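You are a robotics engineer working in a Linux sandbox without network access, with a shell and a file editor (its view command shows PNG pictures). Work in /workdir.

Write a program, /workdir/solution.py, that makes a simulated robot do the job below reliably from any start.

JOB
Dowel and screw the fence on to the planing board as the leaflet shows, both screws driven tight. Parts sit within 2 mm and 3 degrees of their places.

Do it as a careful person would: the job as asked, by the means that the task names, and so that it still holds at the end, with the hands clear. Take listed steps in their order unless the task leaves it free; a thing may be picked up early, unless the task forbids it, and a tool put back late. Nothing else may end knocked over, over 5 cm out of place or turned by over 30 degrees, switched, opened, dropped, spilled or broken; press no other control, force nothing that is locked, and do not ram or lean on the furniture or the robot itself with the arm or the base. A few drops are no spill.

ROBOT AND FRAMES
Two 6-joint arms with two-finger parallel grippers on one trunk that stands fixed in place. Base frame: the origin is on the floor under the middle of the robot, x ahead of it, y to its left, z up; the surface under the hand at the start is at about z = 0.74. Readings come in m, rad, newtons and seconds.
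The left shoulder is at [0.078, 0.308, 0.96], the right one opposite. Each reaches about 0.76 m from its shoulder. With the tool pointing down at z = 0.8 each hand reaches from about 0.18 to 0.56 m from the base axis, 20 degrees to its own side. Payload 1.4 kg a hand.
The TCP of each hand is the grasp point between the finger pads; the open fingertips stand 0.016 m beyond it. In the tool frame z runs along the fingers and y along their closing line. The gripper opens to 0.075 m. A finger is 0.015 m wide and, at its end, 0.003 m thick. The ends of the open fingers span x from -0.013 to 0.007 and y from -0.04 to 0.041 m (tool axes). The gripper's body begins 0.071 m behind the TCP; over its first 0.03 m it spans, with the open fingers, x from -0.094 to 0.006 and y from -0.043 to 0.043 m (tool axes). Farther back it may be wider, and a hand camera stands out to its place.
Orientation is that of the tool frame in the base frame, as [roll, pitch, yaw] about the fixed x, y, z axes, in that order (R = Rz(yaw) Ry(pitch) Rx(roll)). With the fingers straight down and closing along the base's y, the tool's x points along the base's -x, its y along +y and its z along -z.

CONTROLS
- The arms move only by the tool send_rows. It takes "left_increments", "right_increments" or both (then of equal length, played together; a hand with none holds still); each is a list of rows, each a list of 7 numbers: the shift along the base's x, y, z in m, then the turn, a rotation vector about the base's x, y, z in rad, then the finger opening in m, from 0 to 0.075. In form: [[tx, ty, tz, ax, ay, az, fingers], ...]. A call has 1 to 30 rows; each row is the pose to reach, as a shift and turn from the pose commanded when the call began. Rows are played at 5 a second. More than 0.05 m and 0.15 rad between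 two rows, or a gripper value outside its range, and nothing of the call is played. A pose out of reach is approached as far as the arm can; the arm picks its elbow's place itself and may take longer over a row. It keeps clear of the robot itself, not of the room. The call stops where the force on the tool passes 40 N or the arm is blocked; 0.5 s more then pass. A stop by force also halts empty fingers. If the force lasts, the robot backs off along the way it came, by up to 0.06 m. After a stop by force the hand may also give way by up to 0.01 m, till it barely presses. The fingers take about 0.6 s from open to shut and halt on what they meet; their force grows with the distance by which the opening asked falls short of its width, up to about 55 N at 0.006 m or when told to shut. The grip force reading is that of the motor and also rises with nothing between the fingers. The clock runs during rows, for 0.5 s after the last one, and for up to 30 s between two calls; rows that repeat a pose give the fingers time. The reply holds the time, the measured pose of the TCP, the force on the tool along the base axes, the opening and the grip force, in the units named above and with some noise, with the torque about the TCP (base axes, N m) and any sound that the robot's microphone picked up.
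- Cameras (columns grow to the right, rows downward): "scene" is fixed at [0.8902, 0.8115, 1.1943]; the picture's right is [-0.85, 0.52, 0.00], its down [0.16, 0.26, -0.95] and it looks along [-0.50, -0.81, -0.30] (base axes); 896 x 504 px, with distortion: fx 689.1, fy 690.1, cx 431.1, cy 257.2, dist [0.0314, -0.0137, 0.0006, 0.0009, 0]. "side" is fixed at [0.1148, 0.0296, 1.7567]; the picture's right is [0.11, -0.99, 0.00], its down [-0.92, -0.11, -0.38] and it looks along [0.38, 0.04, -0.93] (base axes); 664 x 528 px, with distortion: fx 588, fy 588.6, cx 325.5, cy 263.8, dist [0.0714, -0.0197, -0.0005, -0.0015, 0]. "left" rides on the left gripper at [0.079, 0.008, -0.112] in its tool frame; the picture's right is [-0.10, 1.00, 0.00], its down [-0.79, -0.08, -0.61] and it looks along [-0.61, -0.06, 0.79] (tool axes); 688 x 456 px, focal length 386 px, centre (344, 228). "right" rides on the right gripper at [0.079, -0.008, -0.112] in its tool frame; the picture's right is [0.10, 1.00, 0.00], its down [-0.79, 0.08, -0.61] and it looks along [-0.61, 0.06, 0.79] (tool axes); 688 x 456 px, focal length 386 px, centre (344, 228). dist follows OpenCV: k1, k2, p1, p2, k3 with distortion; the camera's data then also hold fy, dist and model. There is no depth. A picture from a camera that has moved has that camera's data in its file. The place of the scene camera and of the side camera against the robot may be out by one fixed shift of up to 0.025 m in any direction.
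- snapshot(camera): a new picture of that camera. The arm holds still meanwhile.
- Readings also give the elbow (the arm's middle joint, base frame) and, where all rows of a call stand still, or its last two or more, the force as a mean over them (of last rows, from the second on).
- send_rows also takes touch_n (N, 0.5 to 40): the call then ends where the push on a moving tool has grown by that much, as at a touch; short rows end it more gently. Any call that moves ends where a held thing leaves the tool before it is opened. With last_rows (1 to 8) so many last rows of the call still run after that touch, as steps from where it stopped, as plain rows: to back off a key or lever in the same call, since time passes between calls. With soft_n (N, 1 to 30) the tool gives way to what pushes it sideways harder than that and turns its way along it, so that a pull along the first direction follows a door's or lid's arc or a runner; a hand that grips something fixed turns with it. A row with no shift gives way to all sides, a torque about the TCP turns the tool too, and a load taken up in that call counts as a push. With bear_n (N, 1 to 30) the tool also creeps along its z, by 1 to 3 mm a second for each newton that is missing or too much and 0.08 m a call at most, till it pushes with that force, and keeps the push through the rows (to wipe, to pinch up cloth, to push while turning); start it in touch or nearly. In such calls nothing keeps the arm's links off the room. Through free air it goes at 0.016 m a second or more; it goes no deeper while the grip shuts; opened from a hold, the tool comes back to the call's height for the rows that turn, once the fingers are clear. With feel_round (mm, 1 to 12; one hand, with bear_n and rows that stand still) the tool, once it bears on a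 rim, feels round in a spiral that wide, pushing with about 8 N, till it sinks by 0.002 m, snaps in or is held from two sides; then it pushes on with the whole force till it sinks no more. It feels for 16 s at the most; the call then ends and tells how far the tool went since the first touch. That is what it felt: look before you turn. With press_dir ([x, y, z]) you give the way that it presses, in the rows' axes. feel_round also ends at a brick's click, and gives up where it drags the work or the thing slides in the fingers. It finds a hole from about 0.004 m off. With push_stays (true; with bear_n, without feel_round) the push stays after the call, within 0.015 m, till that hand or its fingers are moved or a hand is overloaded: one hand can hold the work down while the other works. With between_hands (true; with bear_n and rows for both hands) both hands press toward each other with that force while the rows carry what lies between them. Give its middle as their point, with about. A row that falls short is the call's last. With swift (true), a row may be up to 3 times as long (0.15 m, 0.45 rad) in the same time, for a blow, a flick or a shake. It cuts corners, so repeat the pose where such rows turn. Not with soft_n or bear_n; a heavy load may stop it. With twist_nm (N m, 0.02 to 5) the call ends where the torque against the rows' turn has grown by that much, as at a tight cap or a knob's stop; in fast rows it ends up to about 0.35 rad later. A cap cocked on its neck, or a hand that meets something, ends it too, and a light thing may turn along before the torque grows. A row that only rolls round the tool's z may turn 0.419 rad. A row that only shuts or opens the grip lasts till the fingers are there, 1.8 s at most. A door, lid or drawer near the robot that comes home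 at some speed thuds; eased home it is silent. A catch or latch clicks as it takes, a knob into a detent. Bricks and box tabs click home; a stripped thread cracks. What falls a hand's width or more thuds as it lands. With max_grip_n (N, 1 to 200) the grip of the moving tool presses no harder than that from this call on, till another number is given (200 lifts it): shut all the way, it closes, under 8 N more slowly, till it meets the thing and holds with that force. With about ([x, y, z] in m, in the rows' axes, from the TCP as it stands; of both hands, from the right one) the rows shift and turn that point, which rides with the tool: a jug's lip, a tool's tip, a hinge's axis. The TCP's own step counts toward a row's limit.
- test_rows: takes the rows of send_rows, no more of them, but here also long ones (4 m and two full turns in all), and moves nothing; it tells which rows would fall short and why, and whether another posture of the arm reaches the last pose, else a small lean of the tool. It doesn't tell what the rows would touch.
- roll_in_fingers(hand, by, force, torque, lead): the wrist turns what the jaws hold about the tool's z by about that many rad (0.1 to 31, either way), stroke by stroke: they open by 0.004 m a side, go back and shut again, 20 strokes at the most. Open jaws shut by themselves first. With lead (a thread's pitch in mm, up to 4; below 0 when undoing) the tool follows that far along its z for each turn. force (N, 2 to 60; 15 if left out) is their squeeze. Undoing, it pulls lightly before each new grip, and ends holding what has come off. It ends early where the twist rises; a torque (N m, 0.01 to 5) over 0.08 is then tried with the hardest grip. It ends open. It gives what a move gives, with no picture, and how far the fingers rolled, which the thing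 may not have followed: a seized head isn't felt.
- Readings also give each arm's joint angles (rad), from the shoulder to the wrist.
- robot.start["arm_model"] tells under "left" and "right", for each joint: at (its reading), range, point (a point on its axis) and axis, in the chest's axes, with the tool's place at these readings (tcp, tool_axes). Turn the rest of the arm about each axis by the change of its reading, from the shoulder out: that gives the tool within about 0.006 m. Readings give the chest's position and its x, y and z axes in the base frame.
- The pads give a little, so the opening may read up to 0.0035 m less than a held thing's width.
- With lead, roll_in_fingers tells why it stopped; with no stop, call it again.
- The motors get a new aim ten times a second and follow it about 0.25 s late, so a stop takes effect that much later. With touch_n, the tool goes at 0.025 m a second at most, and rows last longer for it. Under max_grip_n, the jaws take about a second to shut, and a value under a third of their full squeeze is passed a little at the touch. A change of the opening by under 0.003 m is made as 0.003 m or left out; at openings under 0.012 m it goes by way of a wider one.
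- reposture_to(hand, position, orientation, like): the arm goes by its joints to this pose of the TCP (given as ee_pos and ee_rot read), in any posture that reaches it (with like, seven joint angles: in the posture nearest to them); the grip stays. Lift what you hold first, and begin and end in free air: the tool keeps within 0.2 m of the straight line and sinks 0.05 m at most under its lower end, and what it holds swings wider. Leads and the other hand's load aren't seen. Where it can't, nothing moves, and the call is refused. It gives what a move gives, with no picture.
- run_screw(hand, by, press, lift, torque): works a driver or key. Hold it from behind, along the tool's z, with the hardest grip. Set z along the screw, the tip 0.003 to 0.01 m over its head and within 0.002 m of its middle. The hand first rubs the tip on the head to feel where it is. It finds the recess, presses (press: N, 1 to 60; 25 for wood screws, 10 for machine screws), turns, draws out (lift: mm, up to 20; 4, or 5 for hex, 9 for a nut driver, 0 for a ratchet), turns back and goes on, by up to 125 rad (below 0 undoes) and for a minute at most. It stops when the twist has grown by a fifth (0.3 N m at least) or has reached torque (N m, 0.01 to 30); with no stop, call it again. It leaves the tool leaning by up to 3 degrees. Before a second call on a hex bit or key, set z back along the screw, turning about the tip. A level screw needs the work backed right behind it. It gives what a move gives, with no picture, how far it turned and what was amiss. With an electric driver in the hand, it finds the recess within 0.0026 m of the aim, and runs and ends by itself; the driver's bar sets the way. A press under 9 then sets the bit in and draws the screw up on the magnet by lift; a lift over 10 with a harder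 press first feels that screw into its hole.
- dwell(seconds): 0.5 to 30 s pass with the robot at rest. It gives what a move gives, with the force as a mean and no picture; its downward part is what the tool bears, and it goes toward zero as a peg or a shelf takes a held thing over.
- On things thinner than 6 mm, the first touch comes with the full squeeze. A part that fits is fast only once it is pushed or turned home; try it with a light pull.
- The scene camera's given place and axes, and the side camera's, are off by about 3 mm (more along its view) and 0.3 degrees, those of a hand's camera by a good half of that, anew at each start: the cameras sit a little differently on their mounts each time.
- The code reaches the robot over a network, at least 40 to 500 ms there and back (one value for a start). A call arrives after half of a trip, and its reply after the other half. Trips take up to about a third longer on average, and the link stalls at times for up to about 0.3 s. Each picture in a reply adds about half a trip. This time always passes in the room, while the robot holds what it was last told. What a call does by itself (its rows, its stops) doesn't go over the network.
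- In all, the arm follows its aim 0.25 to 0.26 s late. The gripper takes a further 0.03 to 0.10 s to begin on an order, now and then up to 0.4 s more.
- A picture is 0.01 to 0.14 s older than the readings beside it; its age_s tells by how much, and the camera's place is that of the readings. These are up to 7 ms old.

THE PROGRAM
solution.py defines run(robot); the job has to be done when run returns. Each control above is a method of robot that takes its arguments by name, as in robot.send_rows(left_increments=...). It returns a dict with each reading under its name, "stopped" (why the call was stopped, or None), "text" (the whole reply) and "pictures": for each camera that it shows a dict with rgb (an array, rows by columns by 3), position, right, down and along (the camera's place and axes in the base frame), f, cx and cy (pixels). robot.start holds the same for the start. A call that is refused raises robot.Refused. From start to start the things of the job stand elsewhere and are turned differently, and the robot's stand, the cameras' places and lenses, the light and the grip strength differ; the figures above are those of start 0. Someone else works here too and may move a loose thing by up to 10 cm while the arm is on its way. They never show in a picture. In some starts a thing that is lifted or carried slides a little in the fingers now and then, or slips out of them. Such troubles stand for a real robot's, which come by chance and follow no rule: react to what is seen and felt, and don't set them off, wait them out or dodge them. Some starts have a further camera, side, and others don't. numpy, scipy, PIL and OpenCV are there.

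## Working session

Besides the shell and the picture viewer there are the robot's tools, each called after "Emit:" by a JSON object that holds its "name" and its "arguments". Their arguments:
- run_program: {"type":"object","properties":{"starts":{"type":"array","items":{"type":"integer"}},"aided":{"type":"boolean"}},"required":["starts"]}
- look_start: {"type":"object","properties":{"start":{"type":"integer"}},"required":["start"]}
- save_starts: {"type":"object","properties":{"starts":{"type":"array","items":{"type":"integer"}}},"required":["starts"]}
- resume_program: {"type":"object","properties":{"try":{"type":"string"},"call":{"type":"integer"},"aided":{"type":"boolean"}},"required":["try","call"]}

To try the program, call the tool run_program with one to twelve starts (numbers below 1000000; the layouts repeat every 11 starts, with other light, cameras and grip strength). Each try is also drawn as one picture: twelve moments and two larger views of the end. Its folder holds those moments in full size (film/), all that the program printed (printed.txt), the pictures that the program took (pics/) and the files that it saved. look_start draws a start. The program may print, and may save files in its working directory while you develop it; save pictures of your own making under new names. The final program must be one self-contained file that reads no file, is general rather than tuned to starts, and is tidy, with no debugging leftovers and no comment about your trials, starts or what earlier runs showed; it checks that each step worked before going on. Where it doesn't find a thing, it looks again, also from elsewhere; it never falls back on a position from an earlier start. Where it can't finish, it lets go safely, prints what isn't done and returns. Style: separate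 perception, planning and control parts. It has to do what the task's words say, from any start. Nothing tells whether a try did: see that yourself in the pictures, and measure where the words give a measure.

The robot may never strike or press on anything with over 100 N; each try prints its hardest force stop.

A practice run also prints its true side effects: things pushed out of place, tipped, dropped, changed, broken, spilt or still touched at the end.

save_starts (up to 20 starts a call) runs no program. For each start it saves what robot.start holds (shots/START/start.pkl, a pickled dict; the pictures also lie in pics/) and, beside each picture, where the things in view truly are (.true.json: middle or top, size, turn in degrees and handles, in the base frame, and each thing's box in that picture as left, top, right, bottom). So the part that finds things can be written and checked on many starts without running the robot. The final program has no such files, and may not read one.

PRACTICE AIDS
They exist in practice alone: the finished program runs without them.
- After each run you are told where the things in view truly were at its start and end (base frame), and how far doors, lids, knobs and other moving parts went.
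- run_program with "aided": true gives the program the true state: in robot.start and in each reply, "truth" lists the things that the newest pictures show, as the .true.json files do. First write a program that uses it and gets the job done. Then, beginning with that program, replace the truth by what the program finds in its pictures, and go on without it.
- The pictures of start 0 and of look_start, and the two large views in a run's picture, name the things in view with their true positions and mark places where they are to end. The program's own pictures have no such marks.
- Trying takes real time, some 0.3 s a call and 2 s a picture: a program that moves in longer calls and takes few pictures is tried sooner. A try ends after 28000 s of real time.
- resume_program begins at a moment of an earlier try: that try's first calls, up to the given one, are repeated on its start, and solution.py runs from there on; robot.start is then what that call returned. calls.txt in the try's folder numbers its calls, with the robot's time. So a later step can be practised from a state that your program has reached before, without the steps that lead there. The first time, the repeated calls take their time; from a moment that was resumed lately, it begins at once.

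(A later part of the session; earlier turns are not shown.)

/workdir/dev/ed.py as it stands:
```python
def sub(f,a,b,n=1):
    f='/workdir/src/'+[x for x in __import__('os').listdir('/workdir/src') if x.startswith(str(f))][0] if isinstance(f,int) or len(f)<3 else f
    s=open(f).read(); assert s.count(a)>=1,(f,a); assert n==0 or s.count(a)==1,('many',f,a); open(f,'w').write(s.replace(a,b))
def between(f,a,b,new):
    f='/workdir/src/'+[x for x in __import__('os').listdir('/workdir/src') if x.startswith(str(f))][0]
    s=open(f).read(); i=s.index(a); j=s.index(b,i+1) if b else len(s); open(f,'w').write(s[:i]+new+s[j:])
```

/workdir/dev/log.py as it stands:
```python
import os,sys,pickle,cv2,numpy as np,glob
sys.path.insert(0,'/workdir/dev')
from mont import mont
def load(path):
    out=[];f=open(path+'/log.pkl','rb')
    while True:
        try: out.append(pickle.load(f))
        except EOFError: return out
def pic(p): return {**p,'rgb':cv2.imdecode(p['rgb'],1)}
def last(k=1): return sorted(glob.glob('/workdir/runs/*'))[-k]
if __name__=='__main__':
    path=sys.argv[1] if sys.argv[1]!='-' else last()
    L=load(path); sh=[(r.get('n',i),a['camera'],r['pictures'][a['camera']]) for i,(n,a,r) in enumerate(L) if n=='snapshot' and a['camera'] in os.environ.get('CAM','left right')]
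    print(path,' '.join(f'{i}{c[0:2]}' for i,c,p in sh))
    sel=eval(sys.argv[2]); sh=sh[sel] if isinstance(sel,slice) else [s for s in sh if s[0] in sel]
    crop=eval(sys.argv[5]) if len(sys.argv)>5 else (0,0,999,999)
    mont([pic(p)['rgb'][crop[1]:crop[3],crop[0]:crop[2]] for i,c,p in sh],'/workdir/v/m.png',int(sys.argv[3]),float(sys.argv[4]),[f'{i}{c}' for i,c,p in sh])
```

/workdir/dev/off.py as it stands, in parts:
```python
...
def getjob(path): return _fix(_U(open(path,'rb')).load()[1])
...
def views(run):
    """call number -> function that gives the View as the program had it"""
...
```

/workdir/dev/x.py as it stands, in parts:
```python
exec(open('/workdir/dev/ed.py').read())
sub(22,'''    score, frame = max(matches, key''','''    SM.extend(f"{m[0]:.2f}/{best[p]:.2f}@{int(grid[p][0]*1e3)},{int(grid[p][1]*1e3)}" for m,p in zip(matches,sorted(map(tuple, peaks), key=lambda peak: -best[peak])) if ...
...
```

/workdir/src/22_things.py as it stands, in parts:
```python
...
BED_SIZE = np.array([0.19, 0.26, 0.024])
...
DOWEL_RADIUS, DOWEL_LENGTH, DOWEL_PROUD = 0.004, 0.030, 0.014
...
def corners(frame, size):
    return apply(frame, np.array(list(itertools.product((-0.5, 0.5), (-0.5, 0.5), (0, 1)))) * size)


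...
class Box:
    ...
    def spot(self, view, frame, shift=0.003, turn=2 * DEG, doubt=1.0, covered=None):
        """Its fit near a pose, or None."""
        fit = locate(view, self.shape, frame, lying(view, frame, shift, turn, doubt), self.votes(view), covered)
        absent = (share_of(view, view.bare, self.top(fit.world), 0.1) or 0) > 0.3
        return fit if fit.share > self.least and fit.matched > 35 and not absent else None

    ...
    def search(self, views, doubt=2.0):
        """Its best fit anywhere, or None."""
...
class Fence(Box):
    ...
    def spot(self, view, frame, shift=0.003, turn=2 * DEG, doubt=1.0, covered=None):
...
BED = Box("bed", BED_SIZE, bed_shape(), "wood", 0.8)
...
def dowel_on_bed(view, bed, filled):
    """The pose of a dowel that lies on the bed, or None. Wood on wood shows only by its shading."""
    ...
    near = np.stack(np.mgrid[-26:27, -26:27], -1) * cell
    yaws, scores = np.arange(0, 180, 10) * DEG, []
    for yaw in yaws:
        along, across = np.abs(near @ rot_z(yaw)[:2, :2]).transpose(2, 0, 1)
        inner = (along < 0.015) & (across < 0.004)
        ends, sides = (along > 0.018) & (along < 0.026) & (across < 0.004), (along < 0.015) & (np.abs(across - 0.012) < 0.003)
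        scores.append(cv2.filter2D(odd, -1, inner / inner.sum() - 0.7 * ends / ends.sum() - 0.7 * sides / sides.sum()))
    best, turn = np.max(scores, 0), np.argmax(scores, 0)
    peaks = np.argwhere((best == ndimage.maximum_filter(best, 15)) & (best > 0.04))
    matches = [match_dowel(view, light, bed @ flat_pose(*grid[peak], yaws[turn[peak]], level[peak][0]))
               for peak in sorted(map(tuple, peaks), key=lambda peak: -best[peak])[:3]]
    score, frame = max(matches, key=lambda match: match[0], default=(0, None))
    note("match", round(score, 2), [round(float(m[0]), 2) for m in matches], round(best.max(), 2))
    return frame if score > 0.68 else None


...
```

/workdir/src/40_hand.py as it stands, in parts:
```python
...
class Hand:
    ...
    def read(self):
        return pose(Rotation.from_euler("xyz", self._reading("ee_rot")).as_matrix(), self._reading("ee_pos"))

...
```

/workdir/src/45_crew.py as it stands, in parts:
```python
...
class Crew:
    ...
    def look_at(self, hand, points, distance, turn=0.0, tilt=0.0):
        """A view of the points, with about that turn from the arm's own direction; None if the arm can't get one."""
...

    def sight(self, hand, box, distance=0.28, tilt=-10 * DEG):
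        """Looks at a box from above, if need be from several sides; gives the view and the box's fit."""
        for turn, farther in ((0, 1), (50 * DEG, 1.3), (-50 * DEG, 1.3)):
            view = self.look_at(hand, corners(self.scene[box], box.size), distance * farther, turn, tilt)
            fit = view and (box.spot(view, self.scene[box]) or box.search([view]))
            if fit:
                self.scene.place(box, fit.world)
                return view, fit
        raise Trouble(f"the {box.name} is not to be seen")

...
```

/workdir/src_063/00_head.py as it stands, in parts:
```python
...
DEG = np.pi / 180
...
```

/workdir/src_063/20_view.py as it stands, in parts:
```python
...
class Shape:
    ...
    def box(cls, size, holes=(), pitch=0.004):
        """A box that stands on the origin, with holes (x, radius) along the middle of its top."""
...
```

```bash
cd /workdir; sed -n 1,400p src/50_job.py
```

```text
# =============================================================================
# The job
# =============================================================================

def pecks(pitch):
    """Offsets at which to try a hole: the middle twice, then two rings."""
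    rings = [(radius * pitch, angle) for radius, count in ((1, 6), (2, 10)) for angle in np.arange(count) * 2 * np.pi / count]
    return [np.zeros(3)] * 2 + [radius * np.array([np.cos(angle), np.sin(angle), 0]) for radius, angle in rings]


class Pressing:
    """Keeps track of a part that is shoved home: how high it stood when last felt, and how hard to shove next."""

    HARDEST = 54

    def __init__(self, height, force=38):
        self.height, self.force, self.shoves = height, force, 0

    def home(self, height):
        """Takes in a newly felt height. The part is home when it is down, or nearly so and the hardest shove didn't move it."""
        stalled = self.shoves > 0 and height > self.height - 0.001
        done = self.shoves > 0 and height < (0.002 if stalled and self.force == self.HARDEST else 0.0008)
        self.height, self.shoves = height, self.shoves + 1
        self.force = min(self.HARDEST, self.force + 8 * stalled)
        return done


class Dowelling:
    """Leaflet step 2. A dowel is laid on the bed, where the right hand has room to take it by one end."""

    def __init__(self, crew):
        self.crew, self.scene, self.hand = crew, crew.scene, crew.right

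    def fit(self, hole):
        if hole not in self.scene.filled:
            self._take_upright(self._staged())
            self._insert(hole)
        self._press_home(hole)

    def recover(self, attempt):
        self.crew.free(dowel_places(self.scene[BED]))
        self.crew.survey([FENCE, STAND], attempt)

    def _staged(self):
        """A dowel that lies on the bed. The bed is searched first if the bench has too few."""
        scene = self.scene
        loose = [dowel for dowel in scene.dowels if not scene.over_bed(dowel[:3, 3])]
        dowel = self._see_on_bed() if len(loose) + len(scene.filled) < len(DOWEL_HOLES) else None
        if dowel is None or not any(upright_grips(self.crew.spaces(dowel)[0], dowel)):
            self._fetch()
            dowel = self._see_on_bed()
        if dowel is None:
            raise Trouble("the dowel is not on the bed")
        return dowel

    def _see_on_bed(self):
        for tilt in (-20, 0):
            view, bed = self.crew.sight(self.hand, BED, 0.22, tilt * DEG)
            dowel = self.scene.sight_dowel_on_bed(view, bed)
            if dowel is not None:
                return dowel
        return None

    def _fetch(self):
        crew, scene = self.crew, self.scene
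        for dowel in sorted(scene.dowels, key=lambda dowel: dowel[0, 3]):
            spaces = crew.spaces(dowel)
            grip, place = staging(dowel_grips(spaces, dowel), dowel, dowel_places(scene[BED]),
                                  lambda place: any(upright_grips(spaces[0], place)))
            if grip:
                break
        else:
            raise Trouble("no dowel is to be had")
        note("dowel", mm(dowel[:3, 3]), grip.hand.side, "cost", round(grip.cost, 2))
        view = crew.hover(grip, dowel)
        seen = scene.sight_dowel(view, dowel)
        note("seen", mm(seen[:3, 3] - dowel[:3, 3]), dg(wrap(yaw_of(seen) - yaw_of(dowel))))
        grip.follow(dowel, seen)
        crew.take(grip, seen, DOWEL_SKIN, view.camera[:3, 3])
        scene.forget_dowel(seen)
        crew.put(grip.hand, place, grip.opening)
        scene.dowels.append(place)

    def _take_upright(self, dowel):
        grip = next(upright_grips(self.crew.spaces(dowel)[0], dowel), None)
        if grip is None:
            raise Trouble("the dowel lies badly")
        self.crew.move(self.hand, raised(grip.tool, HOVER), grip.opening, dowel)
        forward = dowel[:3, 0] @ grip.tool[:3, 2] > 0
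        self.crew.take(grip, dowel if forward else dowel @ pose(rot_z(np.pi)), DOWEL_SKIN)
        self.scene.forget_dowel(dowel)

    def _measure(self, goal):
        """The held dowel's pose in the tool frame, seen against the bench."""
        crew, hand = self.crew, self.hand
        space, tip = crew.spaces()[0], apply(goal @ hand.held, (DOWEL_LENGTH / 2, 0, 0))
        tools = (shifted(goal, spot + UP * 0.045 - tip) for spot in self.scene.bare_spots(tip))
        for tool in itertools.islice((tool for tool in tools if space.room(tool) > 0.005 and space.clearance(tool, 0.01) > 0.01), 0, 9, 8):
            crew.move(hand, tool)
            held = held_dowel(hand.look(), hand.held)
            if held is not None:
                return held
        raise Trouble("the dowel sits askew in the fingers")

    def _insert(self, hole):
        crew, scene, hand = self.crew, self.scene, self.hand
        goal = upright_over(crew.spaces()[0], hand.held, apply(scene[BED], DOWEL_HOLES[hole]))
        held = self._measure(goal)
        tip = apply(held, (DOWEL_LENGTH / 2, 0, 0))
        crew.move(hand, raised(goal, 0.025))
        goal = self._aim(goal, held, hole)
        beside = shifted(goal, scene[BED][:3, 1] * 0.011)
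        hand.touch(beside, tip, 0.008, 0.003, 3)
        surface = hand.press(beside, tip, [7])
        note("surface", mm(surface))
        hand.lift(0.01)
        for attempt, offset in enumerate(pecks(0.002)):
            if attempt == 1:
                goal = self._aim(goal, held, hole)
            target = shifted(goal, offset + UP * surface)
            hand.settle(raised(target, 0.003), 0.0008, [tip])
            hand.settle(raised(target, -0.003), 0.001, [tip], tries=2)
            note("off", mm(apply(hand.tool, tip) - apply(target, tip)))
            depth = 0.0
            for force, least in ((3, -np.inf), (7, -np.inf), (11, 0.0012)):
                if least < depth < 0.0055:
                    depth = -hand.press(target, tip, [force])
                    note("peck", attempt, force, mm(depth))
                    if depth > 0.0022:
                        scene.filled[hole] = DOWEL_LENGTH
            if hole in scene.filled:
                hand.ease()
                crew.release(hand, 0.026)
                return
            hand.lift(0.01)
        raise Trouble("the dowel doesn't go into its hole")

    def _aim(self, goal, held, hole):
        """The tool's pose with the dowel's end on the hole, from a view close above it."""
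        self.hand.settle(raised(goal, 0.014), 0.002)
        bed = self.scene.sight_bed(self.hand.look())
        rotation = turn_between(goal[:3, :3] @ held[:3, 0], -bed[:3, 2]) @ goal[:3, :3]
        return pose(rotation, apply(bed, DOWEL_HOLES[hole]) - rotation @ apply(held, (DOWEL_LENGTH / 2, 0, 0)))

    def _press_home(self, hole):
        """Shoves the dowel down with the fingertips, harder if need be, until it stands no higher than it should."""
        crew, scene, hand = self.crew, self.scene, self.hand
        top = DOWEL_HOLES[hole] + UP * DOWEL_PROUD
        goal = fingertips_on(crew.spaces()[0], apply(scene[BED], top), DOWEL_LENGTH - DOWEL_PROUD + 0.005)
        datum = crew.datum(hand, goal)
        pressing, misses = Pressing(0.012), 0
        for _ in range(20):
            hand.settle(raised(goal, 0.024), 0.003)
            goal = shifted(goal, (apply(scene.sight_bed(hand.look()), top) - apply(goal, FINGER_END)) * (1, 1, 0))
            target = raised(goal, datum)
            height = hand.feel(target, FINGER_END, pressing.height, 0.0007)
            off = hand.miss(raised(target, height), [FINGER_END])
            note("home", mm(height), "off", mm(apply(hand.tool, FINGER_END) - apply(target, FINGER_END))[:2], pressing.force)
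            misses = misses + 1 if height < -0.005 else 0
            if not misses and off < (0.0014 if pressing.height > 0.009 else 0.002):
                if pressing.home(height):
                    scene.filled[hole] = DOWEL_PROUD
                    hand.lift(HOVER)
                    return
                hand.shove(raised(target, max(0, height - 0.004)), FINGER_END, 26 if height > 0.009 else pressing.force)
            hand.lift(max(0.012, 0.016 - height))
            if misses == 3:
                del scene.filled[hole]
                raise Trouble("the dowel is not in its hole")
        raise Trouble("the dowel doesn't go home")


class Fencing:
    """Leaflet step 3. If the right hand can't take the fence by its middle where it lies, it is laid on the bed first."""

    def __init__(self, crew):
        self.crew, self.scene, self.hand = crew, crew.scene, crew.right
        self.seated = False

    def fit(self):
        if not self.seated:
            if self._seating_grip(self.scene.need(FENCE)) is None:
                self._fetch()
            self._take(self._seating_grip(self.scene[FENCE]))
            self._seat()
        self._press_home()
        self.scene.place(FENCE, self.scene[BED] @ FENCE_SEAT)

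    def recover(self, attempt):
        scene = self.scene
        self.crew.free(fence_places(scene[BED]))
        self.crew.survey([FENCE, STAND], attempt)
        self.seated = self.seated and norm((scene[FENCE] - scene[BED] @ FENCE_SEAT)[:2, 3]) < 0.008

    def _seating_grip(self, fence):
        return next(seating_grips(self.crew.spaces(FENCE)[0], fence, self.scene[BED] @ FENCE_SEAT), None)

    def _take(self, grip):
        crew, scene = self.crew, self.scene
        if grip is None:
            raise Trouble("the fence can't be taken")
        before = scene[FENCE]
        fit = FENCE.spot(crew.hover(grip, FENCE), before)
        if fit is None:
            raise Trouble("the fence is no longer where it was")
        scene.place(FENCE, fit.world)
        note("fence", grip.hand.side, round(grip.cost, 2), fit.matched, fit.expected, mm(scene[FENCE][:3, 3] - before[:3, 3]))
        grip.follow(before, scene[FENCE])
        crew.take(grip, scene[FENCE], box_skin(FENCE_SIZE))
        scene.frames[FENCE.name] = None

    def _staging(self, fence):
        """The best grip to carry the fence from there to the bed, the place for it, and the cost of that."""
        spaces = self.crew.spaces(FENCE)
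        grip, place = staging(fence_grips(spaces, fence), fence, fence_places(self.scene[BED]), self._seating_grip)
        return grip, place, grip.rated() if grip else 20 + awkwardness(spaces, fence)

    def _fetch(self):
        """Lays the fence on the bed. If it lies awkwardly, it is first nudged round or dragged nearer."""
        crew, scene = self.crew, self.scene
        for nudges_left in range(6, -1, -1):
            grip, place, cost = self._staging(scene[FENCE])
            spaces = crew.spaces(FENCE)
            nudges = [*fence_nudges(spaces, scene[FENCE]), *fence_drags(spaces, scene[FENCE])] if nudges_left and cost > 4.5 else []
            costs = [self._staging(nudge.outcome)[2] + 1.2 for nudge in nudges]
            note("fence cost", round(cost, 2), np.round(costs, 1))
            if min(costs, default=cost) >= cost:
                break
            nudge = nudges[np.argmin(costs)]
            before = scene[FENCE]
            crew.sight(nudge.hand, FENCE)
            if gap(before, scene[FENCE])[0] < 0.015:
                correction = scene[FENCE] @ inverse(before)
                crew.nudge(nudge._replace(path=[correction @ tool for tool in nudge.path]), FENCE)
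                scene.place(FENCE, correction @ nudge.outcome)
                crew.sight(nudge.hand, FENCE)
                note("nudged", mm(scene[FENCE][:2, 3] - (correction @ nudge.outcome)[:2, 3]), dg(yaw_of(before)), dg(yaw_of(nudge.outcome)), dg(yaw_of(scene[FENCE])))
        self._take(grip)
        crew.put(grip.hand, place, grip.opening)
        scene.place(FENCE, place)
        crew.sight(self.hand, FENCE)

    def _seat(self):
        crew, scene, hand = self.crew, self.scene, self.hand
        space = crew.spaces()[0]
        seat = max((FENCE_SEAT @ pose(rot_z(turn)) for turn in (0, np.pi)), key=lambda seat: space.room(scene[BED] @ seat @ inverse(hand.held)))
        goal = raised(scene[BED] @ seat, DOWEL_PROUD) @ inverse(hand.held)
        crew.move(hand, raised(goal, 0.025))
        goal = self._aim(goal, seat)
        middle, holes = hand.held[:3, 3], apply(hand.held, apply(inverse(FENCE_SEAT), DOWEL_HOLES))
        beside = shifted(goal, scene[BED][:3, 1] * 0.009)
        hand.touch(beside, middle, 0.008, 0.003, 3)
        surface = hand.press(beside, middle, [7])
        note("surface", mm(surface), mm((apply(hand.tool, holes) - apply(beside, holes))))
        hand.lift(0.01)
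        for attempt, offset in enumerate(pecks(0.002)):
            if attempt == 1:
                goal = self._aim(goal, seat)
            target = shifted(goal, offset + UP * surface)
            hand.settle(raised(target, 0.004), 0.0008, holes)
            hand.settle(raised(target, -0.003), 0.001, holes, tries=2)
            note("off", *mm(apply(hand.tool, holes) - apply(target, holes)))
            heights = []
            for force in (3, 7, 13, 20):
                hand.press(target, middle, [force])
                heights.append((apply(hand.tool, holes) - apply(target, holes))[:, 2])
            note("peck", attempt, *mm(np.transpose(heights)))
            if np.max(heights, 1).min() < -0.002:
                hand.ease()
                place = hand.tool @ hand.held
                crew.release(hand, 0.058)
                scene.place(FENCE, place)
                self.seated = True
                return
            hand.lift(0.01)
        raise Trouble("the fence doesn't go on to the dowels")

    def _aim(self, goal, seat):
        """The tool's pose with the fence's holes on the dowels, from one view of both the fence and the bed."""
        hand = self.hand
        hand.settle(raised(goal, 0.014), 0.002)
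        view = hand.look()
        fit = FENCE.held(view, hand.held)
        if fit is None:
            raise Trouble("the fence sits askew in the fingers")
        note("held fence", fit.matched, fit.expected, mm(fit.in_tool[:3, 3] - hand.held[:3, 3]), dg(difference(fit.in_tool, hand.held)[3:]))
        hand.held = fit.in_tool
        covered = grow(view.outline(view.project(corners(fit.world, FENCE_SIZE))), 5)
        return raised(self.scene.sight_bed(view, covered) @ seat, DOWEL_PROUD) @ inverse(hand.held)

    def _press_home(self):
        """Shoves on the fence over each dowel in turn, until both ends are down."""
        crew, scene, hand = self.crew, self.scene, self.hand
        tops = apply(scene[BED], DOWEL_HOLES + UP * FENCE_SIZE[2])
        goals = [fingertips_on(crew.spaces()[0], top, 0.016) for top in tops]
        goals = [raised(goal, crew.datum(hand, goal)) for goal in goals]
        ends, home = [Pressing(0.012, 46), Pressing(0.012, 46)], [False, False]
        for end in (1, 0) * 9:
            crew.move(hand, raised(goals[end], ends[end].height + 0.012), 0)
            height = hand.feel(goals[end], FINGER_END, ends[end].height, 0.002)
            note("home", end, mm(height), mm(hand.miss(raised(goals[end], height), [FINGER_END])), ends[end].force)
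            if height < -0.0035:
                raise Trouble("the fingertips don't find the fence on its seat")
            home[end] = ends[end].home(height)
            if not home[end]:
                hand.shove(raised(goals[end], max(0, height - 0.003)), FINGER_END, ends[end].force)
            hand.lift(HOVER if all(home) else 0.012)
            if all(home):
                return
        raise Trouble("the fence doesn't go home")


class Screwing:
    """Leaflet step 4. The right hand holds the electric driver, whose magnet carries the screws; the left camera guides it."""

    PUSHING_TURN = 70 * DEG

    def __init__(self, crew):
        self.crew, self.scene, self.hand = crew, crew.scene, crew.right
        self.holster = None
        self.slots = list(range(len(STAND_HEADS)))
        self.loaded = False
        self.entered = set()

    def fit(self, hole):
        if not self.scene.driver_home and not self.loaded and norm(self.bit) > DRIVER_GRIP + 0.022:
            self.put_away()
        if self.scene.driver_home:
            self._take_driver()
        if not self.loaded and hole not in self.entered:
            self._pick()
        if not (self.loaded and self._insert(hole)):
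            self._meet(hole)
        self._start(hole)
        self._drive(hole)

    def recover(self, attempt):
        crew, scene, hand = self.crew, self.scene, self.hand
        if scene.driver_home:
            self._let_go()
        elif hand.held is not None:
            hand.lift(0.045)
        crew.survey([STAND] * bool(self.slots) + [BLOCK] * scene.driver_home, attempt, None if scene.driver_home else [crew.left])
        scene.place(FENCE, scene[BED] @ FENCE_SEAT)

    @property
    def bit(self):
        if self.hand.held is None:
            raise Trouble("the driver has left the fingers")
        return self.hand.held[:3, 3]

    @property
    def driver(self):
        return self.hand.tool @ self.hand.held

    def _hold(self, held):
        skin = np.r_[DRIVER_SKIN, [-UP * SCREW_BELOW * self.loaded]]
        self.hand.held, self.hand.cargo = held, apply(held, skin)

    def _in_fingers(self):
        fit = held_driver(self.hand.look(), self.hand.held)
        if fit is None:
            raise Trouble("the driver doesn't sit in the fingers")
        return fit.in_tool

    def _slid(self):
        """Looks whether the driver has slid in the fingers. A shift along it shows far better than a turn."""
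        held = self._in_fingers()
        bit, grip = apply(inverse(self.hand.held) @ held, np.outer((0, DRIVER_GRIP), UP))
        slid = abs(grip[2] - DRIVER_GRIP) > 0.002 or norm(bit) > 0.005
        if slid:
            note("in hand", mm(bit), mm(grip))
            self._hold(held)
        return slid

    def _hover(self, point, within):
        """Brings the bit of the upright driver to a point, and gives the tool's pose for that."""
        for _ in range(4):
            goal = upright(self.hand.tool, self.hand.held, point)
            self.hand.settle(goal, within, [self.bit])
            if not self._slid():
                return goal
        raise Trouble("the driver keeps sliding in the fingers")

    def _carry(self, point, turn):
        """Carries the bit to a point, high enough on the way for the driver to slide a little."""
        crew, hand = self.crew, self.hand
        self._slid()
        crew.move(hand, raised(bit_over(crew.spaces()[0], hand.held, point, turn), 0.025))
        self._slid()
        self._hover(point, 0.002)

    def _lead(self, point, heights):
        """Leads the bit along the vertical through a point, as far as nothing stops it. Tells whether it came all the way."""
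        goal = upright(self.hand.tool, self.hand.held, point)
        for height in heights:
            self.hand.settle(raised(goal, height), 0.0012, [self.bit], tries=2)
            if self.hand.height(goal, self.bit) > height + 0.0045:
```

```bash
cd /workdir; sed -n 400,640p src/50_job.py; cat dev/t48.py; cat dev/t34.py
```

```text
            if self.hand.height(goal, self.bit) > height + 0.0045:
                return False
        return True

    def _come_down(self, point):
        """Sets the bit down on a point. As it meets something it drifts outward, so it starts a little inward."""
        above = self._hover(point - 0.001 * self.driver[:3, 0] + UP * 0.005, 0.0008)
        report(self, "above", raised(above, -0.005))
        self.hand.line(raised(above, -0.007), step=0.004)
        report(self, "down", raised(above, -0.005))

    def _bear(self, force, hold=0, turn=0.0):
        """Bears on the bit where it stands, with the driver upright. Tells whether it kept its footing."""
        hand, before = self.hand, self.driver[:3, 3]
        goal = upright(pose(rot_z(turn)) @ hand.tool, hand.held, before)
        hand.press(goal, self.bit, [force], hold)
        report(self, force, goal)
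        kept = norm(self.driver[:2, 3] - before[:2]) < 0.006
        if not kept:
            hand.push, hand.trim = [], np.zeros(6)
        return kept

    def _bear_on_screw(self, force, hold=0, turn=0.0):
        if not self._bear(force, hold, turn):
            raise Trouble("the bit slipped off the screw")

    def _aim(self, box, spot, refine=lambda view, point: point):
        """Where the bit has to be, by the right arm's reckoning, to stand over a spot of a box; and whether it has a screw."""
        frame, driver = self.scene[box], self.driver
        target = apply(frame, spot)

        def measure(view):
            fit, offset = box.spot(view, frame), find_shaft(view, driver)
            seen = refine(view, apply(fit.world, spot)) if fit and offset is not None else None
            if seen is None:
                return None
            self.scene.place(box, fit.world)
            way = across(view, driver[:3, 3])
            return np.r_[way[:2], way @ (seen - target) - offset], self.loaded and screw_on_bit(view, driver, offset)

        points = np.r_[corners(frame, box.size), apply(driver, np.outer(np.linspace(-0.02, 0.06, 12), UP))]
        rows, screws = zip(*self.crew.measure_twice(points, target, measure))
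        rows = np.r_[rows, 0.06 * np.eye(2, 3)]
        shift = np.linalg.lstsq(rows[:, :2], rows[:, 2], rcond=None)[0]
        note("aim", mm(shift))
        return target + np.r_[shift, 0], any(screws)

    def _take_driver(self):
        crew, scene, hand = self.crew, self.scene, self.hand
        crew.sight(hand, BLOCK, 0.3, 15 * DEG)
        driver = scene[BLOCK] @ pose(place=BLOCK_BIT)
        grip = driver_grip(crew.spaces(BLOCK)[0], driver)
        crew.move(hand, shifted(grip.tool, -0.07 * driver[:3, 0]), grip.opening)
        view = hand.look()
        fit = held_driver(view, inverse(view.tool) @ driver)
        if fit is None:
            raise Trouble("the driver is not in its block")
        grip.tool = shifted(grip.tool, apply(fit.world, UP * DRIVER_GRIP) - grip.tool[:3, 3])
        hand.settle(grip.tool, 0.001)
        held = centred(inverse(hand.tool) @ fit.world)
        if not grip.holding[0] < hand.grip(0) < grip.holding[1]:
            raise Trouble("the grip missed the driver")
        self._hold(held)
        self._hold(self._in_fingers())
        self.holster = self.driver
        hand.weight = [(-UP * DRIVER_WEIGHT, np.zeros(3))]
        scene.driver_home = False
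        self._lead(self.holster[:3, 3], (0.02, 0.045, 0.07, 0.095))

    def _pick(self):
        """Presses the bit into a head until it starts to turn, so that it finds the cross, and draws the screw out."""
        crew, hand = self.crew, self.hand
        if not self.slots:
            raise DeadEnd("no screw is left")
        spot = STAND_HEADS[self.slots[0]]
        self._carry(apply(self.scene.need(STAND), spot) + UP * 0.018, 0)
        for _ in range(6):
            head, _ = self._aim(STAND, spot, lambda view, point: find_head(view, point, 0.003))
            self._come_down(head)
            all(self._bear(force) for force in (2, 4, 6, 7))
            hand.ease()
            self._lead(self.driver[:3, 3], (0.006, 0.016, 0.03, 0.048))
            self._slid()
            view = crew.left.look()
            report(self, "up", hand.tool)
            if find_head(view, apply(self.scene[STAND], spot)) is None:
                offset = find_shaft(view, self.driver)
                if offset is None or screw_on_bit(view, self.driver, offset):
                    self.slots.pop(0)
                    self.loaded = True
                    self._hold(hand.held)
                    return
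            self._hover(head + UP * 0.018, 0.002)
        raise Trouble("the bit doesn't take up the screw")

    def _insert(self, hole):
        """Feels the screw into its hole; it hangs loosely and must not be tipped. Tells whether it was still on the bit."""
        hand, over = self.hand, UP * (SCREW_BELOW + 0.013)
        self._carry(apply(self.scene[FENCE], SCREW_HOLES[hole]) + over, 0)
        for tries in (3, 8, 8):
            mouth, self.loaded = self._aim(FENCE, SCREW_HOLES[hole])
            if not self.loaded:
                return False
            for offset in pecks(0.0014)[:tries]:
                entry = mouth + offset + UP * SCREW_BELOW
                goal = raised(self._hover(entry + UP * 0.004, 0.0008), -0.004)
                report(self, "above", goal)
                if hand.sink(goal, self.bit, 0.007):
                    self.entered.add(hole)
                    self._lead(entry, (-0.012, -0.018, -0.023))
                    report(self, "in", goal)
                    return True
                hand.lift(0.012)
            self._hover(mouth + over, 0.002)
        raise Trouble("the screw doesn't go into its hole")

    def _start(self, hole):
        """Starts the thread, then swings the hand round the screw to where the wrist can push harder."""
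        crew, hand = self.crew, self.hand
        for force in (2, 5, 8, 11, 13):
            self._bear_on_screw(force, 4 * (force > 5))
        self.loaded = False
        self._hold(hand.held)
        self._bear_on_screw(5)
        crew.park(crew.left)
        goal = bit_over(crew.spaces()[0], hand.held, self.driver[:3, 3], self.PUSHING_TURN)
        for left in range(7, 0, -1):
            self._bear_on_screw(5, turn=wrap(yaw_of(goal @ hand.held) - yaw_of(self.driver)) / left)

    def _meet(self, hole):
        """Sets the bit on a screw that was left standing in its hole."""
        self._carry(apply(self.scene[FENCE], SCREW_HOLES[hole]) + UP * 0.04, 0)
        mouth, _ = self._aim(FENCE, SCREW_HOLES[hole])
        if hole not in self.entered:
            raise DeadEnd("a screw has come off the bit")
        self.hand.feel(raised(self._hover(mouth + UP * 0.02, 0.001), -0.02), self.bit, 0.012, 0.0008)

    def _drive(self, hole):
        """The driver runs while it is pushed, the stronger the harder. Its clutch clicks when the screw is tight."""
        link, hand = self.crew.link, self.hand
        clicks, heights = link.clicks, []
        for force in [7, 11, 15, 18, 21] + [24] * 8:
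            self._bear_on_screw(force, 4)
            heights.append(self.driver[2, 3])
            if link.clicks > clicks or (len(heights) > 6 and heights[-3] - heights[-1] < 0.001):
                break
        for force in [31, 33] + [35] * 10:
            if link.clicks > clicks or not hand.shove(upright(hand.tool, hand.held, self.driver[:3, 3] - UP * 0.001), self.bit, force):
                break
            self._bear_on_screw(24)
        if not hand.adrift:
            all(self._bear(force) for force in (10, 2))
        self._slid()
        proud = self.driver[2, 3] + RECESS - apply(self.scene[FENCE], SCREW_HOLES[hole])[2]
        note("driven", link.clicks - clicks, mm(proud), mm(np.diff(heights)))
        hand.lift(0.04)
        if link.clicks == clicks or proud > 0.006:
            raise Trouble("the screw is not tight")

    def put_away(self):
        crew, scene, hand = self.crew, self.scene, self.hand
        if scene.driver_home:
            return
        foot = self.holster[:3, 3]
        mouth = foot + UP * (BLOCK_SIZE[2] - BLOCK_BIT[2]) - 0.001 * self.holster[:3, 0]
        self._carry(mouth + UP * 0.012, yaw_of(self.holster) - crew.spaces()[0].bearing(foot))
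        for offset in pecks(0.003):
            self._come_down(mouth + offset)
            for force in (1, 2, 3, 3):
                if self.driver[2, 3] < mouth[2] - 0.007 or not self._bear(force):
                    break
            hand.ease()
            if self.driver[2, 3] < mouth[2] - 0.005:
                break
            hand.lift(0.01)
        else:
            raise Trouble("the driver doesn't go into its block")
        if not self._lead(np.r_[self.driver[:2, 3], foot[2]], (0.04, 0.022, 0.006, -0.001)):
            raise Trouble("the driver sticks in its block")
        report(self, "in", hand.tool)
        self._let_go()

    def _let_go(self):
        """Opens the fingers and takes them back from round the driver in its block."""
        hand, tool = self.hand, self.hand.tool
        hand.unload()
        self.scene.driver_home = True
        if self.crew.space(hand).clearance(tool, 0.075) < 0.005 and tool[2, 3] > TABLE + 0.1:
            hand.line(tool)
            hand.play([hand.command] * 2, min(0.075, hand.opening + 0.006))
            hand.grip(0.075)
            hand.line(shifted(hand.tool, -0.07 * unit(tool[:3, 2] * (1, 1, 0))))


def persist(step, recover, attempts=5):
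    """Does a step, and after each mishap recovers and tries again. Tells whether it worked out."""
    for attempt in range(attempts):
        try:
            if attempt:
                recover(attempt - 1)
            step()
            return True
        except Trouble as trouble:
            print(f"Trouble: {trouble}.")
            note("TROUBLE", trouble, where())
            if isinstance(trouble, DeadEnd):
                break
    return False


def run(robot):
    crew = Crew(robot)
    dowelling, fencing, screwing = Dowelling(crew), Fencing(crew), Screwing(crew)
    stages = [[("finding the parts", crew.find_parts, lambda attempt: crew.survey([BLOCK], attempt))],
              [(f"dowel {hole + 1}", functools.partial(dowelling.fit, hole), dowelling.recover) for hole in (0, 1)],
              [("the fence", fencing.fit, fencing.recover)],
              [(f"screw {hole + 1}", functools.partial(screwing.fit, hole), screwing.recover) for hole in (0, 1)]]
    undone = []
    for stage in stages:
        blocked = bool(undone)
        for name, step, recover in stage:
            if blocked or not persist(step, recover):
                undone.append(name)
            mark(name, locals())
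    if not persist(screwing.put_away, screwing.recover, 3):
        undone.append("putting the driver away")
    if not persist(crew.withdraw, lambda attempt: None, 3):
        undone.append("clearing the hands")
    print(f"Not done: {', '.join(undone)}." if undone else "The fence is dowelled and screwed on.")
exec(open('/workdir/dev/off.py').read())
import re
out=[];SL=[];SM=[]
def note(*a): out.append(a)
for run in sorted(glob.glob('/workdir/runs/0[56][36]_*')):
    V=views(run); ns=[(int(l.split()[0]),l.split()[2]) for l in open(run+'/notes.txt',errors='ignore') if ' match ' in l]
    bed=getjob(run+'/findingtheparts.pkl').crew.scene[BED]; res=[]
    for n,old in ns:
        v=V[n](); fit=BED.spot(v,bed) or BED.search([v]); out.clear(); d=dowel_on_bed(v,fit.world,[0] if n>ns[0][0] else [])
        res.append(f"{n}:{SM}".replace(" ","")); SM.clear()
    print(run[-7:],*res)
exec(open('/workdir/dev/off.py').read())
rng=np.random.default_rng(int(sys.argv[1]))
for it in range(int(sys.argv[2])):
    k=int(rng.integers(11)); crew=truecrew(k); S=crew.scene; S.dowels=[]; S.filled={0,1}; F=Fencing(crew); f0=S[FENCE]
    for _ in range(50):
        a=rng.uniform(0,6.3); d=rng.uniform(.04,.1); f=flat_pose(f0[0,3]+d*np.cos(a),f0[1,3]+d*np.sin(a),yaw_of(f0)+rng.uniform(-.35,.35))
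        if f[0,3]<.8 and not (S.heights(FENCE)[Plan.footprint(f,FENCE_SIZE+.006)]>.01).any(): break
    else: continue
    S.place(FENCE,f); out=[]; t0=time.time()
    if F._seating_grip(f): print(k,mm(f[:2,3],0),dg(yaw_of(f),0),'direct'); continue
    for left in range(8,-1,-1):
        grip,place,cost=F._staging(S[FENCE]); sp=crew.spaces(FENCE)
        N=[*fence_nudges(sp,S[FENCE]),*fence_drags(sp,S[FENCE])] if left and cost>4.5 else []
        C=[F._staging(n.outcome)[2]+1.2 for n in N]
        if min(C,default=cost)>=cost: break
        n=N[np.argmin(C)]; out.append(f"{cost:.1f}{'D' if n.dragging else 'N'}{n.hand.side[0]}{mm(gap(n.outcome,S[FENCE])[0],0):.0f}"); S.place(FENCE,n.outcome)
    print(k,mm(f[:2,3],0),dg(yaw_of(f),0),*out,'OK' if grip else 'FAIL',round(cost,1),'t',round(time.time()-t0),flush=True)
```

```bash
cd /workdir; cat dev/off.py; cat dev/harness.py; cat dev/full.py; cat dev/e20.py; cat src/00_head.py
```

```text
import sys,pickle,json,glob; sys.path.insert(0,'/workdir/dev')
exec(''.join(open(f).read() for f in sorted(glob.glob('/workdir/src/*.py'))))
exec(open('/workdir/dev/harness.py').read())
from log import load,pic,last; from mont import mont
def note(*a): print('  note',*a)
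def getjob(path): return _fix(_U(open(path,'rb')).load()[1])
def allof(path):
    out=[];f=open(path,'rb')
    while True:
        try: out.append(pickle.load(f))
        except EOFError: return out
def views(run):
    """call number -> function that gives the View as the program had it"""
    L={r['n']:r for n,a,r in load(run)}; out={}
    S=load(sorted(glob.glob('/workdir/runs/018_start0'))[0])[0][2]
    if 'arm_model' in L[min(L)]: S=L[min(L)]
    kin={s:Kinematics(S['arm_model'][s],S['chest position']) for s in ('left','right')}
    for d in allof(run+'/views.pkl'):
        def make(d=d,cal=None):
            if cal is None: cal=Calibration(kin); cal.terms=d['terms']; cal.bench_colours=dict(d.get('bench',{}))
            v=View(pic(L[d['n']]['pictures'][d['side']]),d['read'],Posture(**d['posture']),d['opening'],cal); v.held=d['held']; return v
        out[d['n']]=make
    return out
def paint(v):
    im=v.rgb.copy()*.45
    for m,c in ((v.bench,(0,90,0)),(v.wood,(130,120,0)),(v.walnut,(140,0,0)),(v.floor,(0,0,130)),(v.gripper,(60,0,60))): im[m]+=c
    return im.clip(0,255).astype(np.uint8)
def dots(im,px,c,s=1,r=8):
    for p in np.reshape(px,(-1,2)):
        if np.all(np.abs(p)<3000): cv2.circle(im,tuple(np.round((p+.5)*s*8-4).astype(int)),r,c,-1,cv2.LINE_AA,3)
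    return im
def rgb(v,s=1): return cv2.resize(v.rgb.astype(np.uint8),None,fx=s,fy=s,interpolation=cv2.INTER_CUBIC)
def show(ims,cols=2,scale=1,labels=None): mont(ims,'/workdir/v/m.png',cols,scale,labels or [str(i) for i in range(len(ims))])
def layout(k):
    T={}
    for f in glob.glob(f'/workdir/shots/{k}/pics/*.true.json'):
        for t in json.load(open(f))['things']:
            L=T.setdefault(t['name'],[])
            if not any(np.allclose(t['centre'],u['centre'],atol=.002) for u in L): L.append(t)
    return T
def yawtilt(T):
    z=T[:3,2]; y=T[:3,1]; yaw=np.arctan2(-y[0],y[1]); f=np.array([np.cos(yaw),np.sin(yaw),0]); return dg([yaw,np.arctan2(z@f,-z[2])],0)
def truecrew(k):
    class R: pass
    R.start=pickle.load(open(f'/workdir/shots/{k}/start.pkl','rb')); crew=Crew(R); S=crew.scene; S.clutter[:]=0; S.green[:]=True
    T=pickle.load(open('/workdir/dev/layouts.pkl','rb'))[k]
    for n,L in T.items():
        for t in L:
            if 'size' not in t or 'foot_top_z' not in t: continue
            c=t['centre']; f=flat_pose(c[0],c[1],t['yaw']*DEG)
            if 'bed' in n: S.frames['bed']=flat_pose(c[0],c[1],wrap((t['yaw']-90)*DEG,np.pi))
            elif 'fence' in n: S.frames['fence']=f
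            elif n=='tool block': S.frames['block']=f
            elif n=='screw stand': S.frames['stand']=f
            elif 'dowel' in n: S.dowels.append(flat_pose(c[0],c[1],(t['yaw']+90)*DEG,.744))
            elif 'screw' in n or c[0]>1.1 or abs(c[1])>.58: continue
            else:
                m=Plan.footprint(f,np.array(t['size'])); S.clutter[m]=np.maximum(S.clutter[m],min(.048,t['foot_top_z'][1]-.74))
    W=T.get('wood screw',[])
    if S[STAND] is None and len(W)==2:
        a,b=sorted((np.array(w['centre']) for w in W),key=lambda c:c[0]); y=np.arctan2(*(b-a)[1::-1]); S.frames['stand']=flat_pose(*a[:2],y)@pose(place=(-.015,0,0))
    return crew
import pickle,time,os,traceback,io
np.set_printoptions(precision=4,suppress=True,linewidth=170)
class Rec:
    def __init__(s,robot,base=0): s.r=robot; s.start=robot.start; s.Refused=robot.Refused; s.n=base; s.f=open('log.pkl','wb'); s.put('start',{},robot.start)
    def put(s,n,a,rep):
        r={k:v for k,v in rep.items() if k!='pictures'}
        r['pictures']={c:{**p,'rgb':cv2.imencode('.png',p['rgb'],[cv2.IMWRITE_PNG_COMPRESSION,1])[1]} for c,p in rep.get('pictures',{}).items()}
        r['n']=s.n; pickle.dump((n,a,r),s.f); s.f.flush()
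    def __getattr__(s,n):
        def f(**a):
            rep=getattr(s.r,n)(**a); s.n+=1; s.put(n,a,rep); return rep
        return f
REPORT=False; REC=[None]; NOTES=[None]
def extra(rep): return [l for l in rep['text'].split('\n') if not l.startswith(('left_','right_','chest','clock','right joints','left joints'))]
def mm(v,n=1): return np.round(np.asarray(v)*1000,n)
def dg(v,n=2): return np.round(np.asarray(v)/DEG,n)
def note(*a):
    if NOTES[0] is None: NOTES[0]=open('notes.txt','w')
    print(REC[0].n if REC[0] else '',*a,file=NOTES[0],flush=True)
class _P(pickle.Pickler):
    def persistent_id(s,o):
        if isinstance(o,Rec): return ('rec','')
        if isinstance(o,type) and globals().get(o.__name__) is o: return ('g',o.__name__)
        if isinstance(o,Box): return ('g',o.name.upper())
class _U(pickle.Unpickler):
    def persistent_load(s,p): return REC[0] if p[0]=='rec' else globals()[p[1]]
_look=Hand.look
def _logged(self):
    v=_look(self)
    with open('views.pkl','ab') as f: pickle.dump(dict(n=REC[0].n,side=v.side,read=self.read,posture=v.posture.__dict__,opening=v.opening,terms={k:t.copy() for k,t in self.calibration.terms.items()},held=self.held,bench=dict(self.calibration.bench_colours)),f)
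    return v
Hand.look=_logged
def checkpoint(job,tag):
    eyes=job.crew.eyes
    for v in eyes.values():
        for k in list(v.__dict__):
            if k in ('linear','red','blue','light'): del v.__dict__[k]
    job.crew.link.readings.pop('pictures',None)
    with open(f'{tag}.pkl','wb') as f: _P(f).dump((REC[0].n,job))
    note('CHECKPOINT',tag)
def restore(robot,path):
    REC[0]=Rec(robot); n,job=_U(open(path,'rb')).load(); REC[0].n=n; _fix(job); return job
def _fix(job):
    c=job.crew.calibration
    job.crew.link.__dict__.setdefault('clicks',0)
    for h in (job.crew.left,job.crew.right): h.__dict__.setdefault('adrift',False)
    if not hasattr(c,'bench_colours'): c.bench_colours={'left':(np.array([-.04,-.39]),95),'right':(np.array([-.02,-.345]),100)}
    return job
def start(robot):
    REC[0]=Rec(robot); return REC[0]
def tr(link,names,cam='side'):
    T=link.call('snapshot',camera=cam)['truth']
    note('  T',' | '.join(f"{t['name'][-6:]} {t.get('pivot',t['centre'])} y{t.get('yaw',t.get('now'))} t{t.get('tilt',t.get('axis'))}" for t in T if any(n in t['name'] for n in names)))
    return T
def st(h,tag=''):
    note(tag,'tcp',mm(h.tool[:3,3]),'F',h._reading('ft_force'),'M',np.array(h._reading('moment')),'w',mm(h.opening),h._reading('grasp_force'),extra(h.link.readings))
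def guarded(f):
    def run(robot):
        try: f(robot)
        except Exception as e: note(traceback.format_exc()[-900:]); print('FAILED',repr(e))
    return run
class J: pass
def trace(cls,names,what,cam='scene'):
    for nm in names:
        def wrap_(f,nm=nm):
            def g(self,*a,**k):
                r=f(self,*a,**k); T=self.link.call('snapshot',camera=cam)['truth']
                note(nm,self.push and self.push[0][0][2],mm(self.tool[:3,3]),self._reading('ft_force'),mm(self.opening),'|'.join(f"{t.get('pivot',t['centre'])} y{t.get('yaw')} t{t.get('tilt')}" for t in T if what(t))); return r
            return g
        setattr(cls,nm,wrap_(getattr(cls,nm)))
def where():
    import sys
    return ' < '.join(f'{f.name}:{f.lineno}' for f in traceback.extract_tb(sys.exc_info()[2])[::-1][:5])
def mark(name,L):
    job=J(); job.crew=L['crew']; job.D,job.F,job.S=L['dowelling'],L['fencing'],L['screwing']; S=job.crew.scene
    if name.startswith('find'):
        c=job.crew.calibration; note('sightings',len(c.sightings),'misfit',round(c.misfit),'marks',len(c.marks),'tips',list(c.fingertips),*[(k,*mm(f[:2,3],0).tolist(),float(dg(yaw_of(f),0))) for k,f in S.frames.items() if f is not None],'dowels',*[mm(f[:2,3],0) for f in S.dowels])
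    checkpoint(job,name.replace(' ','')+''); note('clock',job.crew.link.readings['clock'],L['undone'])
_run=run
def truth(self):
    T=self.crew.link.call('snapshot',camera='scene')['truth']
    return T,([t for t in T if 'shaft' in t['name']] or [dict(pivot=[0,0,0],axis=[0,0],now=0)])[0]
def report(self,tag,goal):
    if not REPORT or 'truth' not in self.crew.link.readings: return
    hand=self.hand; T,sh=truth(self)
    sc=min([t for t in T if 'wood screw' in t['name']] or [dict(centre=[0,0,0],yaw=0,tilt=0)],key=lambda t:norm(np.subtract(t['centre'],sh['pivot'])))
    note(tag,mm(apply(hand.tool,self.bit)-apply(goal,self.bit)),dg(difference(hand.tool,goal)[3:],1),'F',hand._reading('ft_force')[2],hand._reading('moment'),'| sh',mm(sh['pivot'],0),sh['axis'][:2],sh['now'],'| sc',mm(sc['centre'],0),sc['yaw'],sc['tilt'],[l for l in extra(self.crew.link.readings) if 'so far' not in l and 'snap' not in l][:0])
    return sh,sc
@guarded
def run(robot): _run(start(robot))
@guarded
def run(robot):
    job=restore(robot,'/workdir/runs/056_start57/dowel2.pkl'); crew=job.crew
    print(persist(job.F.fit,job.F.recover)); crew.withdraw()
"""Dowel and screw the fence on to the planing board.

The file has five parts: geometry, the arm's model, perception, planning and
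control. The steps of the job follow at the end.
"""
import collections
import contextlib
import functools
import itertools

import cv2
import numpy as np
from scipy import ndimage
from scipy.optimize import least_squares
from scipy.spatial.transform import Rotation

DEG = np.pi / 180
UP = np.array([0.0, 0.0, 1.0])
TABLE = 0.74
HOVER = 0.035
HARDEST_GRIP = 200


class Trouble(Exception):
    """A step did not work out."""


class OutOfReach(Trouble):
    """An arm came only as near to a pose as it could."""


class DeadEnd(Trouble):
    """A step did not work out, and trying again won't help."""


# =============================================================================
# Geometry
# =============================================================================

def rot_x(a):
    c, s = np.cos(a), np.sin(a)
    return np.array([[1, 0, 0], [0, c, -s], [0, s, c]])


def rot_y(a):
    c, s = np.cos(a), np.sin(a)
    return np.array([[c, 0, s], [0, 1, 0], [-s, 0, c]])


def rot_z(a):
    c, s = np.cos(a), np.sin(a)
    return np.array([[c, -s, 0], [s, c, 0], [0, 0, 1]])


def rot_exp(vector):
    return cv2.Rodrigues(np.array(vector, float))[0]


def rot_log(matrix):
    return Rotation.from_matrix(matrix).as_rotvec()


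def pose(rotation=np.eye(3), place=(0, 0, 0)):
    out = np.eye(4)
    out[:3, :3] = rotation
    out[:3, 3] = place
    return out


def flat_pose(x, y, yaw, z=TABLE):
    return pose(rot_z(yaw), (x, y, z))


def inverse(frame):
    return pose(frame[:3, :3].T, -frame[:3, :3].T @ frame[:3, 3])


def apply(frame, points):
    return np.asarray(points, float) @ frame[:3, :3].T + frame[:3, 3]


def twist_exp(twist):
    return pose(rot_exp(twist[3:]), twist[:3])


def twist_log(frame):
    return np.r_[frame[:3, 3], rot_log(frame[:3, :3])]


def shifted(frame, shift):
    return pose(frame[:3, :3], frame[:3, 3] + shift)


def raised(frame, height):
    return shifted(frame, UP * height)


def difference(a, b):
    """The shift and the turn, in the base's axes, that take pose b to pose a."""
    return np.r_[a[:3, 3] - b[:3, 3], rot_log(a[:3, :3] @ b[:3, :3].T)]


def moved(frame, change):
    return pose(rot_exp(change[3:]) @ frame[:3, :3], frame[:3, 3] + change[:3])


def blend(a, b, share):
    turn = rot_exp(share * rot_log(b[:3, :3] @ a[:3, :3].T))
    return pose(turn @ a[:3, :3], a[:3, 3] + share * (b[:3, 3] - a[:3, 3]))


def gap(a, b):
    """Distance and angle between two poses."""
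    return norm(a[:3, 3] - b[:3, 3]), norm(rot_log(a[:3, :3] @ b[:3, :3].T))


def yaw_of(frame):
    return np.arctan2(frame[1, 0], frame[0, 0])


def wrap(angle, period=2 * np.pi):
    return (angle + period / 2) % period - period / 2


def norm(vector):
    return float(np.linalg.norm(vector))


def unit(vectors):
    vectors = np.asarray(vectors, float)
    return vectors / (np.linalg.norm(vectors, axis=-1, keepdims=True) + 1e-12)


def turn_between(a, b):
    """The least rotation that takes direction a to direction b."""
    axis = np.cross(a, b)
    return rot_exp(unit(axis) * np.arctan2(norm(axis), np.dot(a, b)))


def turn_about(point, rotation):
    """The motion that turns things about a point."""
    return pose(rotation, point - rotation @ point)


def adjoint(frame):
    """Takes a twist about the frame's origin and axes into the parent frame."""
    rotation = frame[:3, :3]
    lever = np.cross(frame[:3, 3], rotation.T).T
    return np.block([[rotation, lever], [np.zeros((3, 3)), rotation]])


def spread(shift, turn):
    """Covariance of a twist, from standard deviations in m and rad."""
    return np.diag(np.r_[np.ones(3) * shift, np.ones(3) * turn] ** 2)


def patch(near, far, right, left, height=TABLE, count=4):
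    """Points spread over a level rectangle."""
    return np.array(list(itertools.product(np.linspace(near, far, count), np.linspace(right, left, count), [height])))


def aim(yaw, tilt=0.0, side=0.0):
    """Tool orientation: fingers down, swung forward along yaw by tilt and to its left by side."""
    return rot_z(yaw) @ rot_x(side) @ rot_y(-tilt) @ np.diag([-1.0, 1.0, -1.0])
```

```bash
cd /workdir; cat > /tmp/p.py <<'EOF'
exec(open('/workdir/dev/ed.py').read())
sub(22,"""    peaks = np.argwhere((best == ndimage.maximum_filter(best, 15)) & (best > 0.04))
""","""    inside = np.all(np.abs(grid) < BED_SIZE[:2] / 2 - DOWEL_RADIUS, -1)
    peaks = np.argwhere((best == ndimage.maximum_filter(best, 15)) & (best > 0.07) & inside)
""")
sub(22,"return frame if score > 0.68 else None","return frame if score > 0.62 else None")
sub(50,"""        for tilt in (-20, 0):
            view, bed = self.crew.sight(self.hand, BED, 0.22, tilt * DEG)
""","""        self.searches += 1
        for tilt, turn in ((-20, 0), (0, (0, 40, -40)[self.searches % 3])):
            view, bed = self.crew.sight(self.hand, BED, 0.22, tilt * DEG, turn * DEG)
""")
sub(50,"""        self.crew, self.scene, self.hand = crew, crew.scene, crew.right

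    def fit(self, hole):
        if hole not in self.scene.filled:""","""        self.crew, self.scene, self.hand = crew, crew.scene, crew.right
        self.searches = 0

    def fit(self, hole):
        if hole not in self.scene.filled:""")
sub(45,"def sight(self, hand, box, distance=0.28, tilt=-10 * DEG):","def sight(self, hand, box, distance=0.28, tilt=-10 * DEG, turn=0.0):")
sub(45,"""        for turn, farther in ((0, 1), (50 * DEG, 1.3), (-50 * DEG, 1.3)):
            view = self.look_at(hand, corners(self.scene[box], box.size), distance * farther, turn, tilt)""",
"""        for aside, farther in ((0, 1), (50 * DEG, 1.3), (-50 * DEG, 1.3)):
            view = self.look_at(hand, corners(self.scene[box], box.size), distance * farther, turn + aside, tilt)""")
EOF
python3 /tmp/p.py
cat > dev/t48.py <<'EOF'
exec(open('/workdir/dev/off.py').read())
out=[]
def note(*a): out.append(a)
for run in sorted(glob.glob('/workdir/runs/0[56][36]_*')):
    V=views(run); ns=[(int(l.split()[0]),l.split()[2]) for l in open(run+'/notes.txt',errors='ignore') if ' match ' in l]
    bed=getjob(run+'/findingtheparts.pkl').crew.scene[BED]; res=[]
    for n,old in ns:
        v=V[n](); fit=BED.spot(v,bed) or BED.search([v]); out.clear(); d=dowel_on_bed(v,fit.world,[0] if n>ns[0][0] else [])
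        res.append(f"{n}:{out[-1][2]}/{out[-1][3]:.2f}".replace(" ",""))
    print(run[-7:],*res)
EOF
time python3 dev/t48.py
```

```text
start47 50:[0.87]/0.25 147:[0.88]/0.22
start48 57:[0.8]/0.26 180:[0.8]/0.25
start49 53:[0.87]/0.21 149:[0.87]/0.22
start50 70:[0.77]/0.24 151:[0.84]/0.23
start51 52:[0.83]/0.25 155:[0.86]/0.24
start52 50:[0.81]/0.27 158:[0.9,0.26]/0.26
start53 51:[0.82]/0.25 215:[0.84]/0.23
start54 49:[0.91,0.25]/0.27 190:[0.71]/0.17 202:[0.7]/0.20 224:[0.78]/0.26
start55 55:[0.85]/0.27 147:[0.88]/0.27
start56 54:[0.88]/0.25 143:[0.86]/0.23
start57 50:[0.83]/0.25 157:[0.89]/0.25
start58 58:[0.87]/0.24 172:[0.84]/0.24
start59 50:[0.84]/0.25 145:[0.8]/0.26
start60 56:[0.81]/0.24 161:[0.85]/0.23
start61 68:[0.8]/0.25 187:[0.85]/0.23
start62 52:[0.83]/0.23 183:[0.79]/0.25 284:[0.74]/0.22 286:[0.73]/0.23 298:[0.77]/0.23 300:[0.76]/0.23 312:[0.72]/0.23 314:[0.76]/0.23 326:[0.77]/0.23 328:[0.75]/0.23
start63 50:[0.82]/0.26 151:[0.88]/0.23
start64 52:[0.86]/0.23 156:[0.82]/0.24
start65 55:[0.91,0.25]/0.28 209:[0.9]/0.28 243:[0.79]/0.25 277:[0.77]/0.25
start66 51:[0.89]/0.25 175:[0.86]/0.24
start67 54:[0.9]/0.20 165:[0.89]/0.16
start68 58:[0.73]/0.27 211:[0.82]/0.26
real	0m11.466s
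user	0m11.353s
sys	0m0.272s
```

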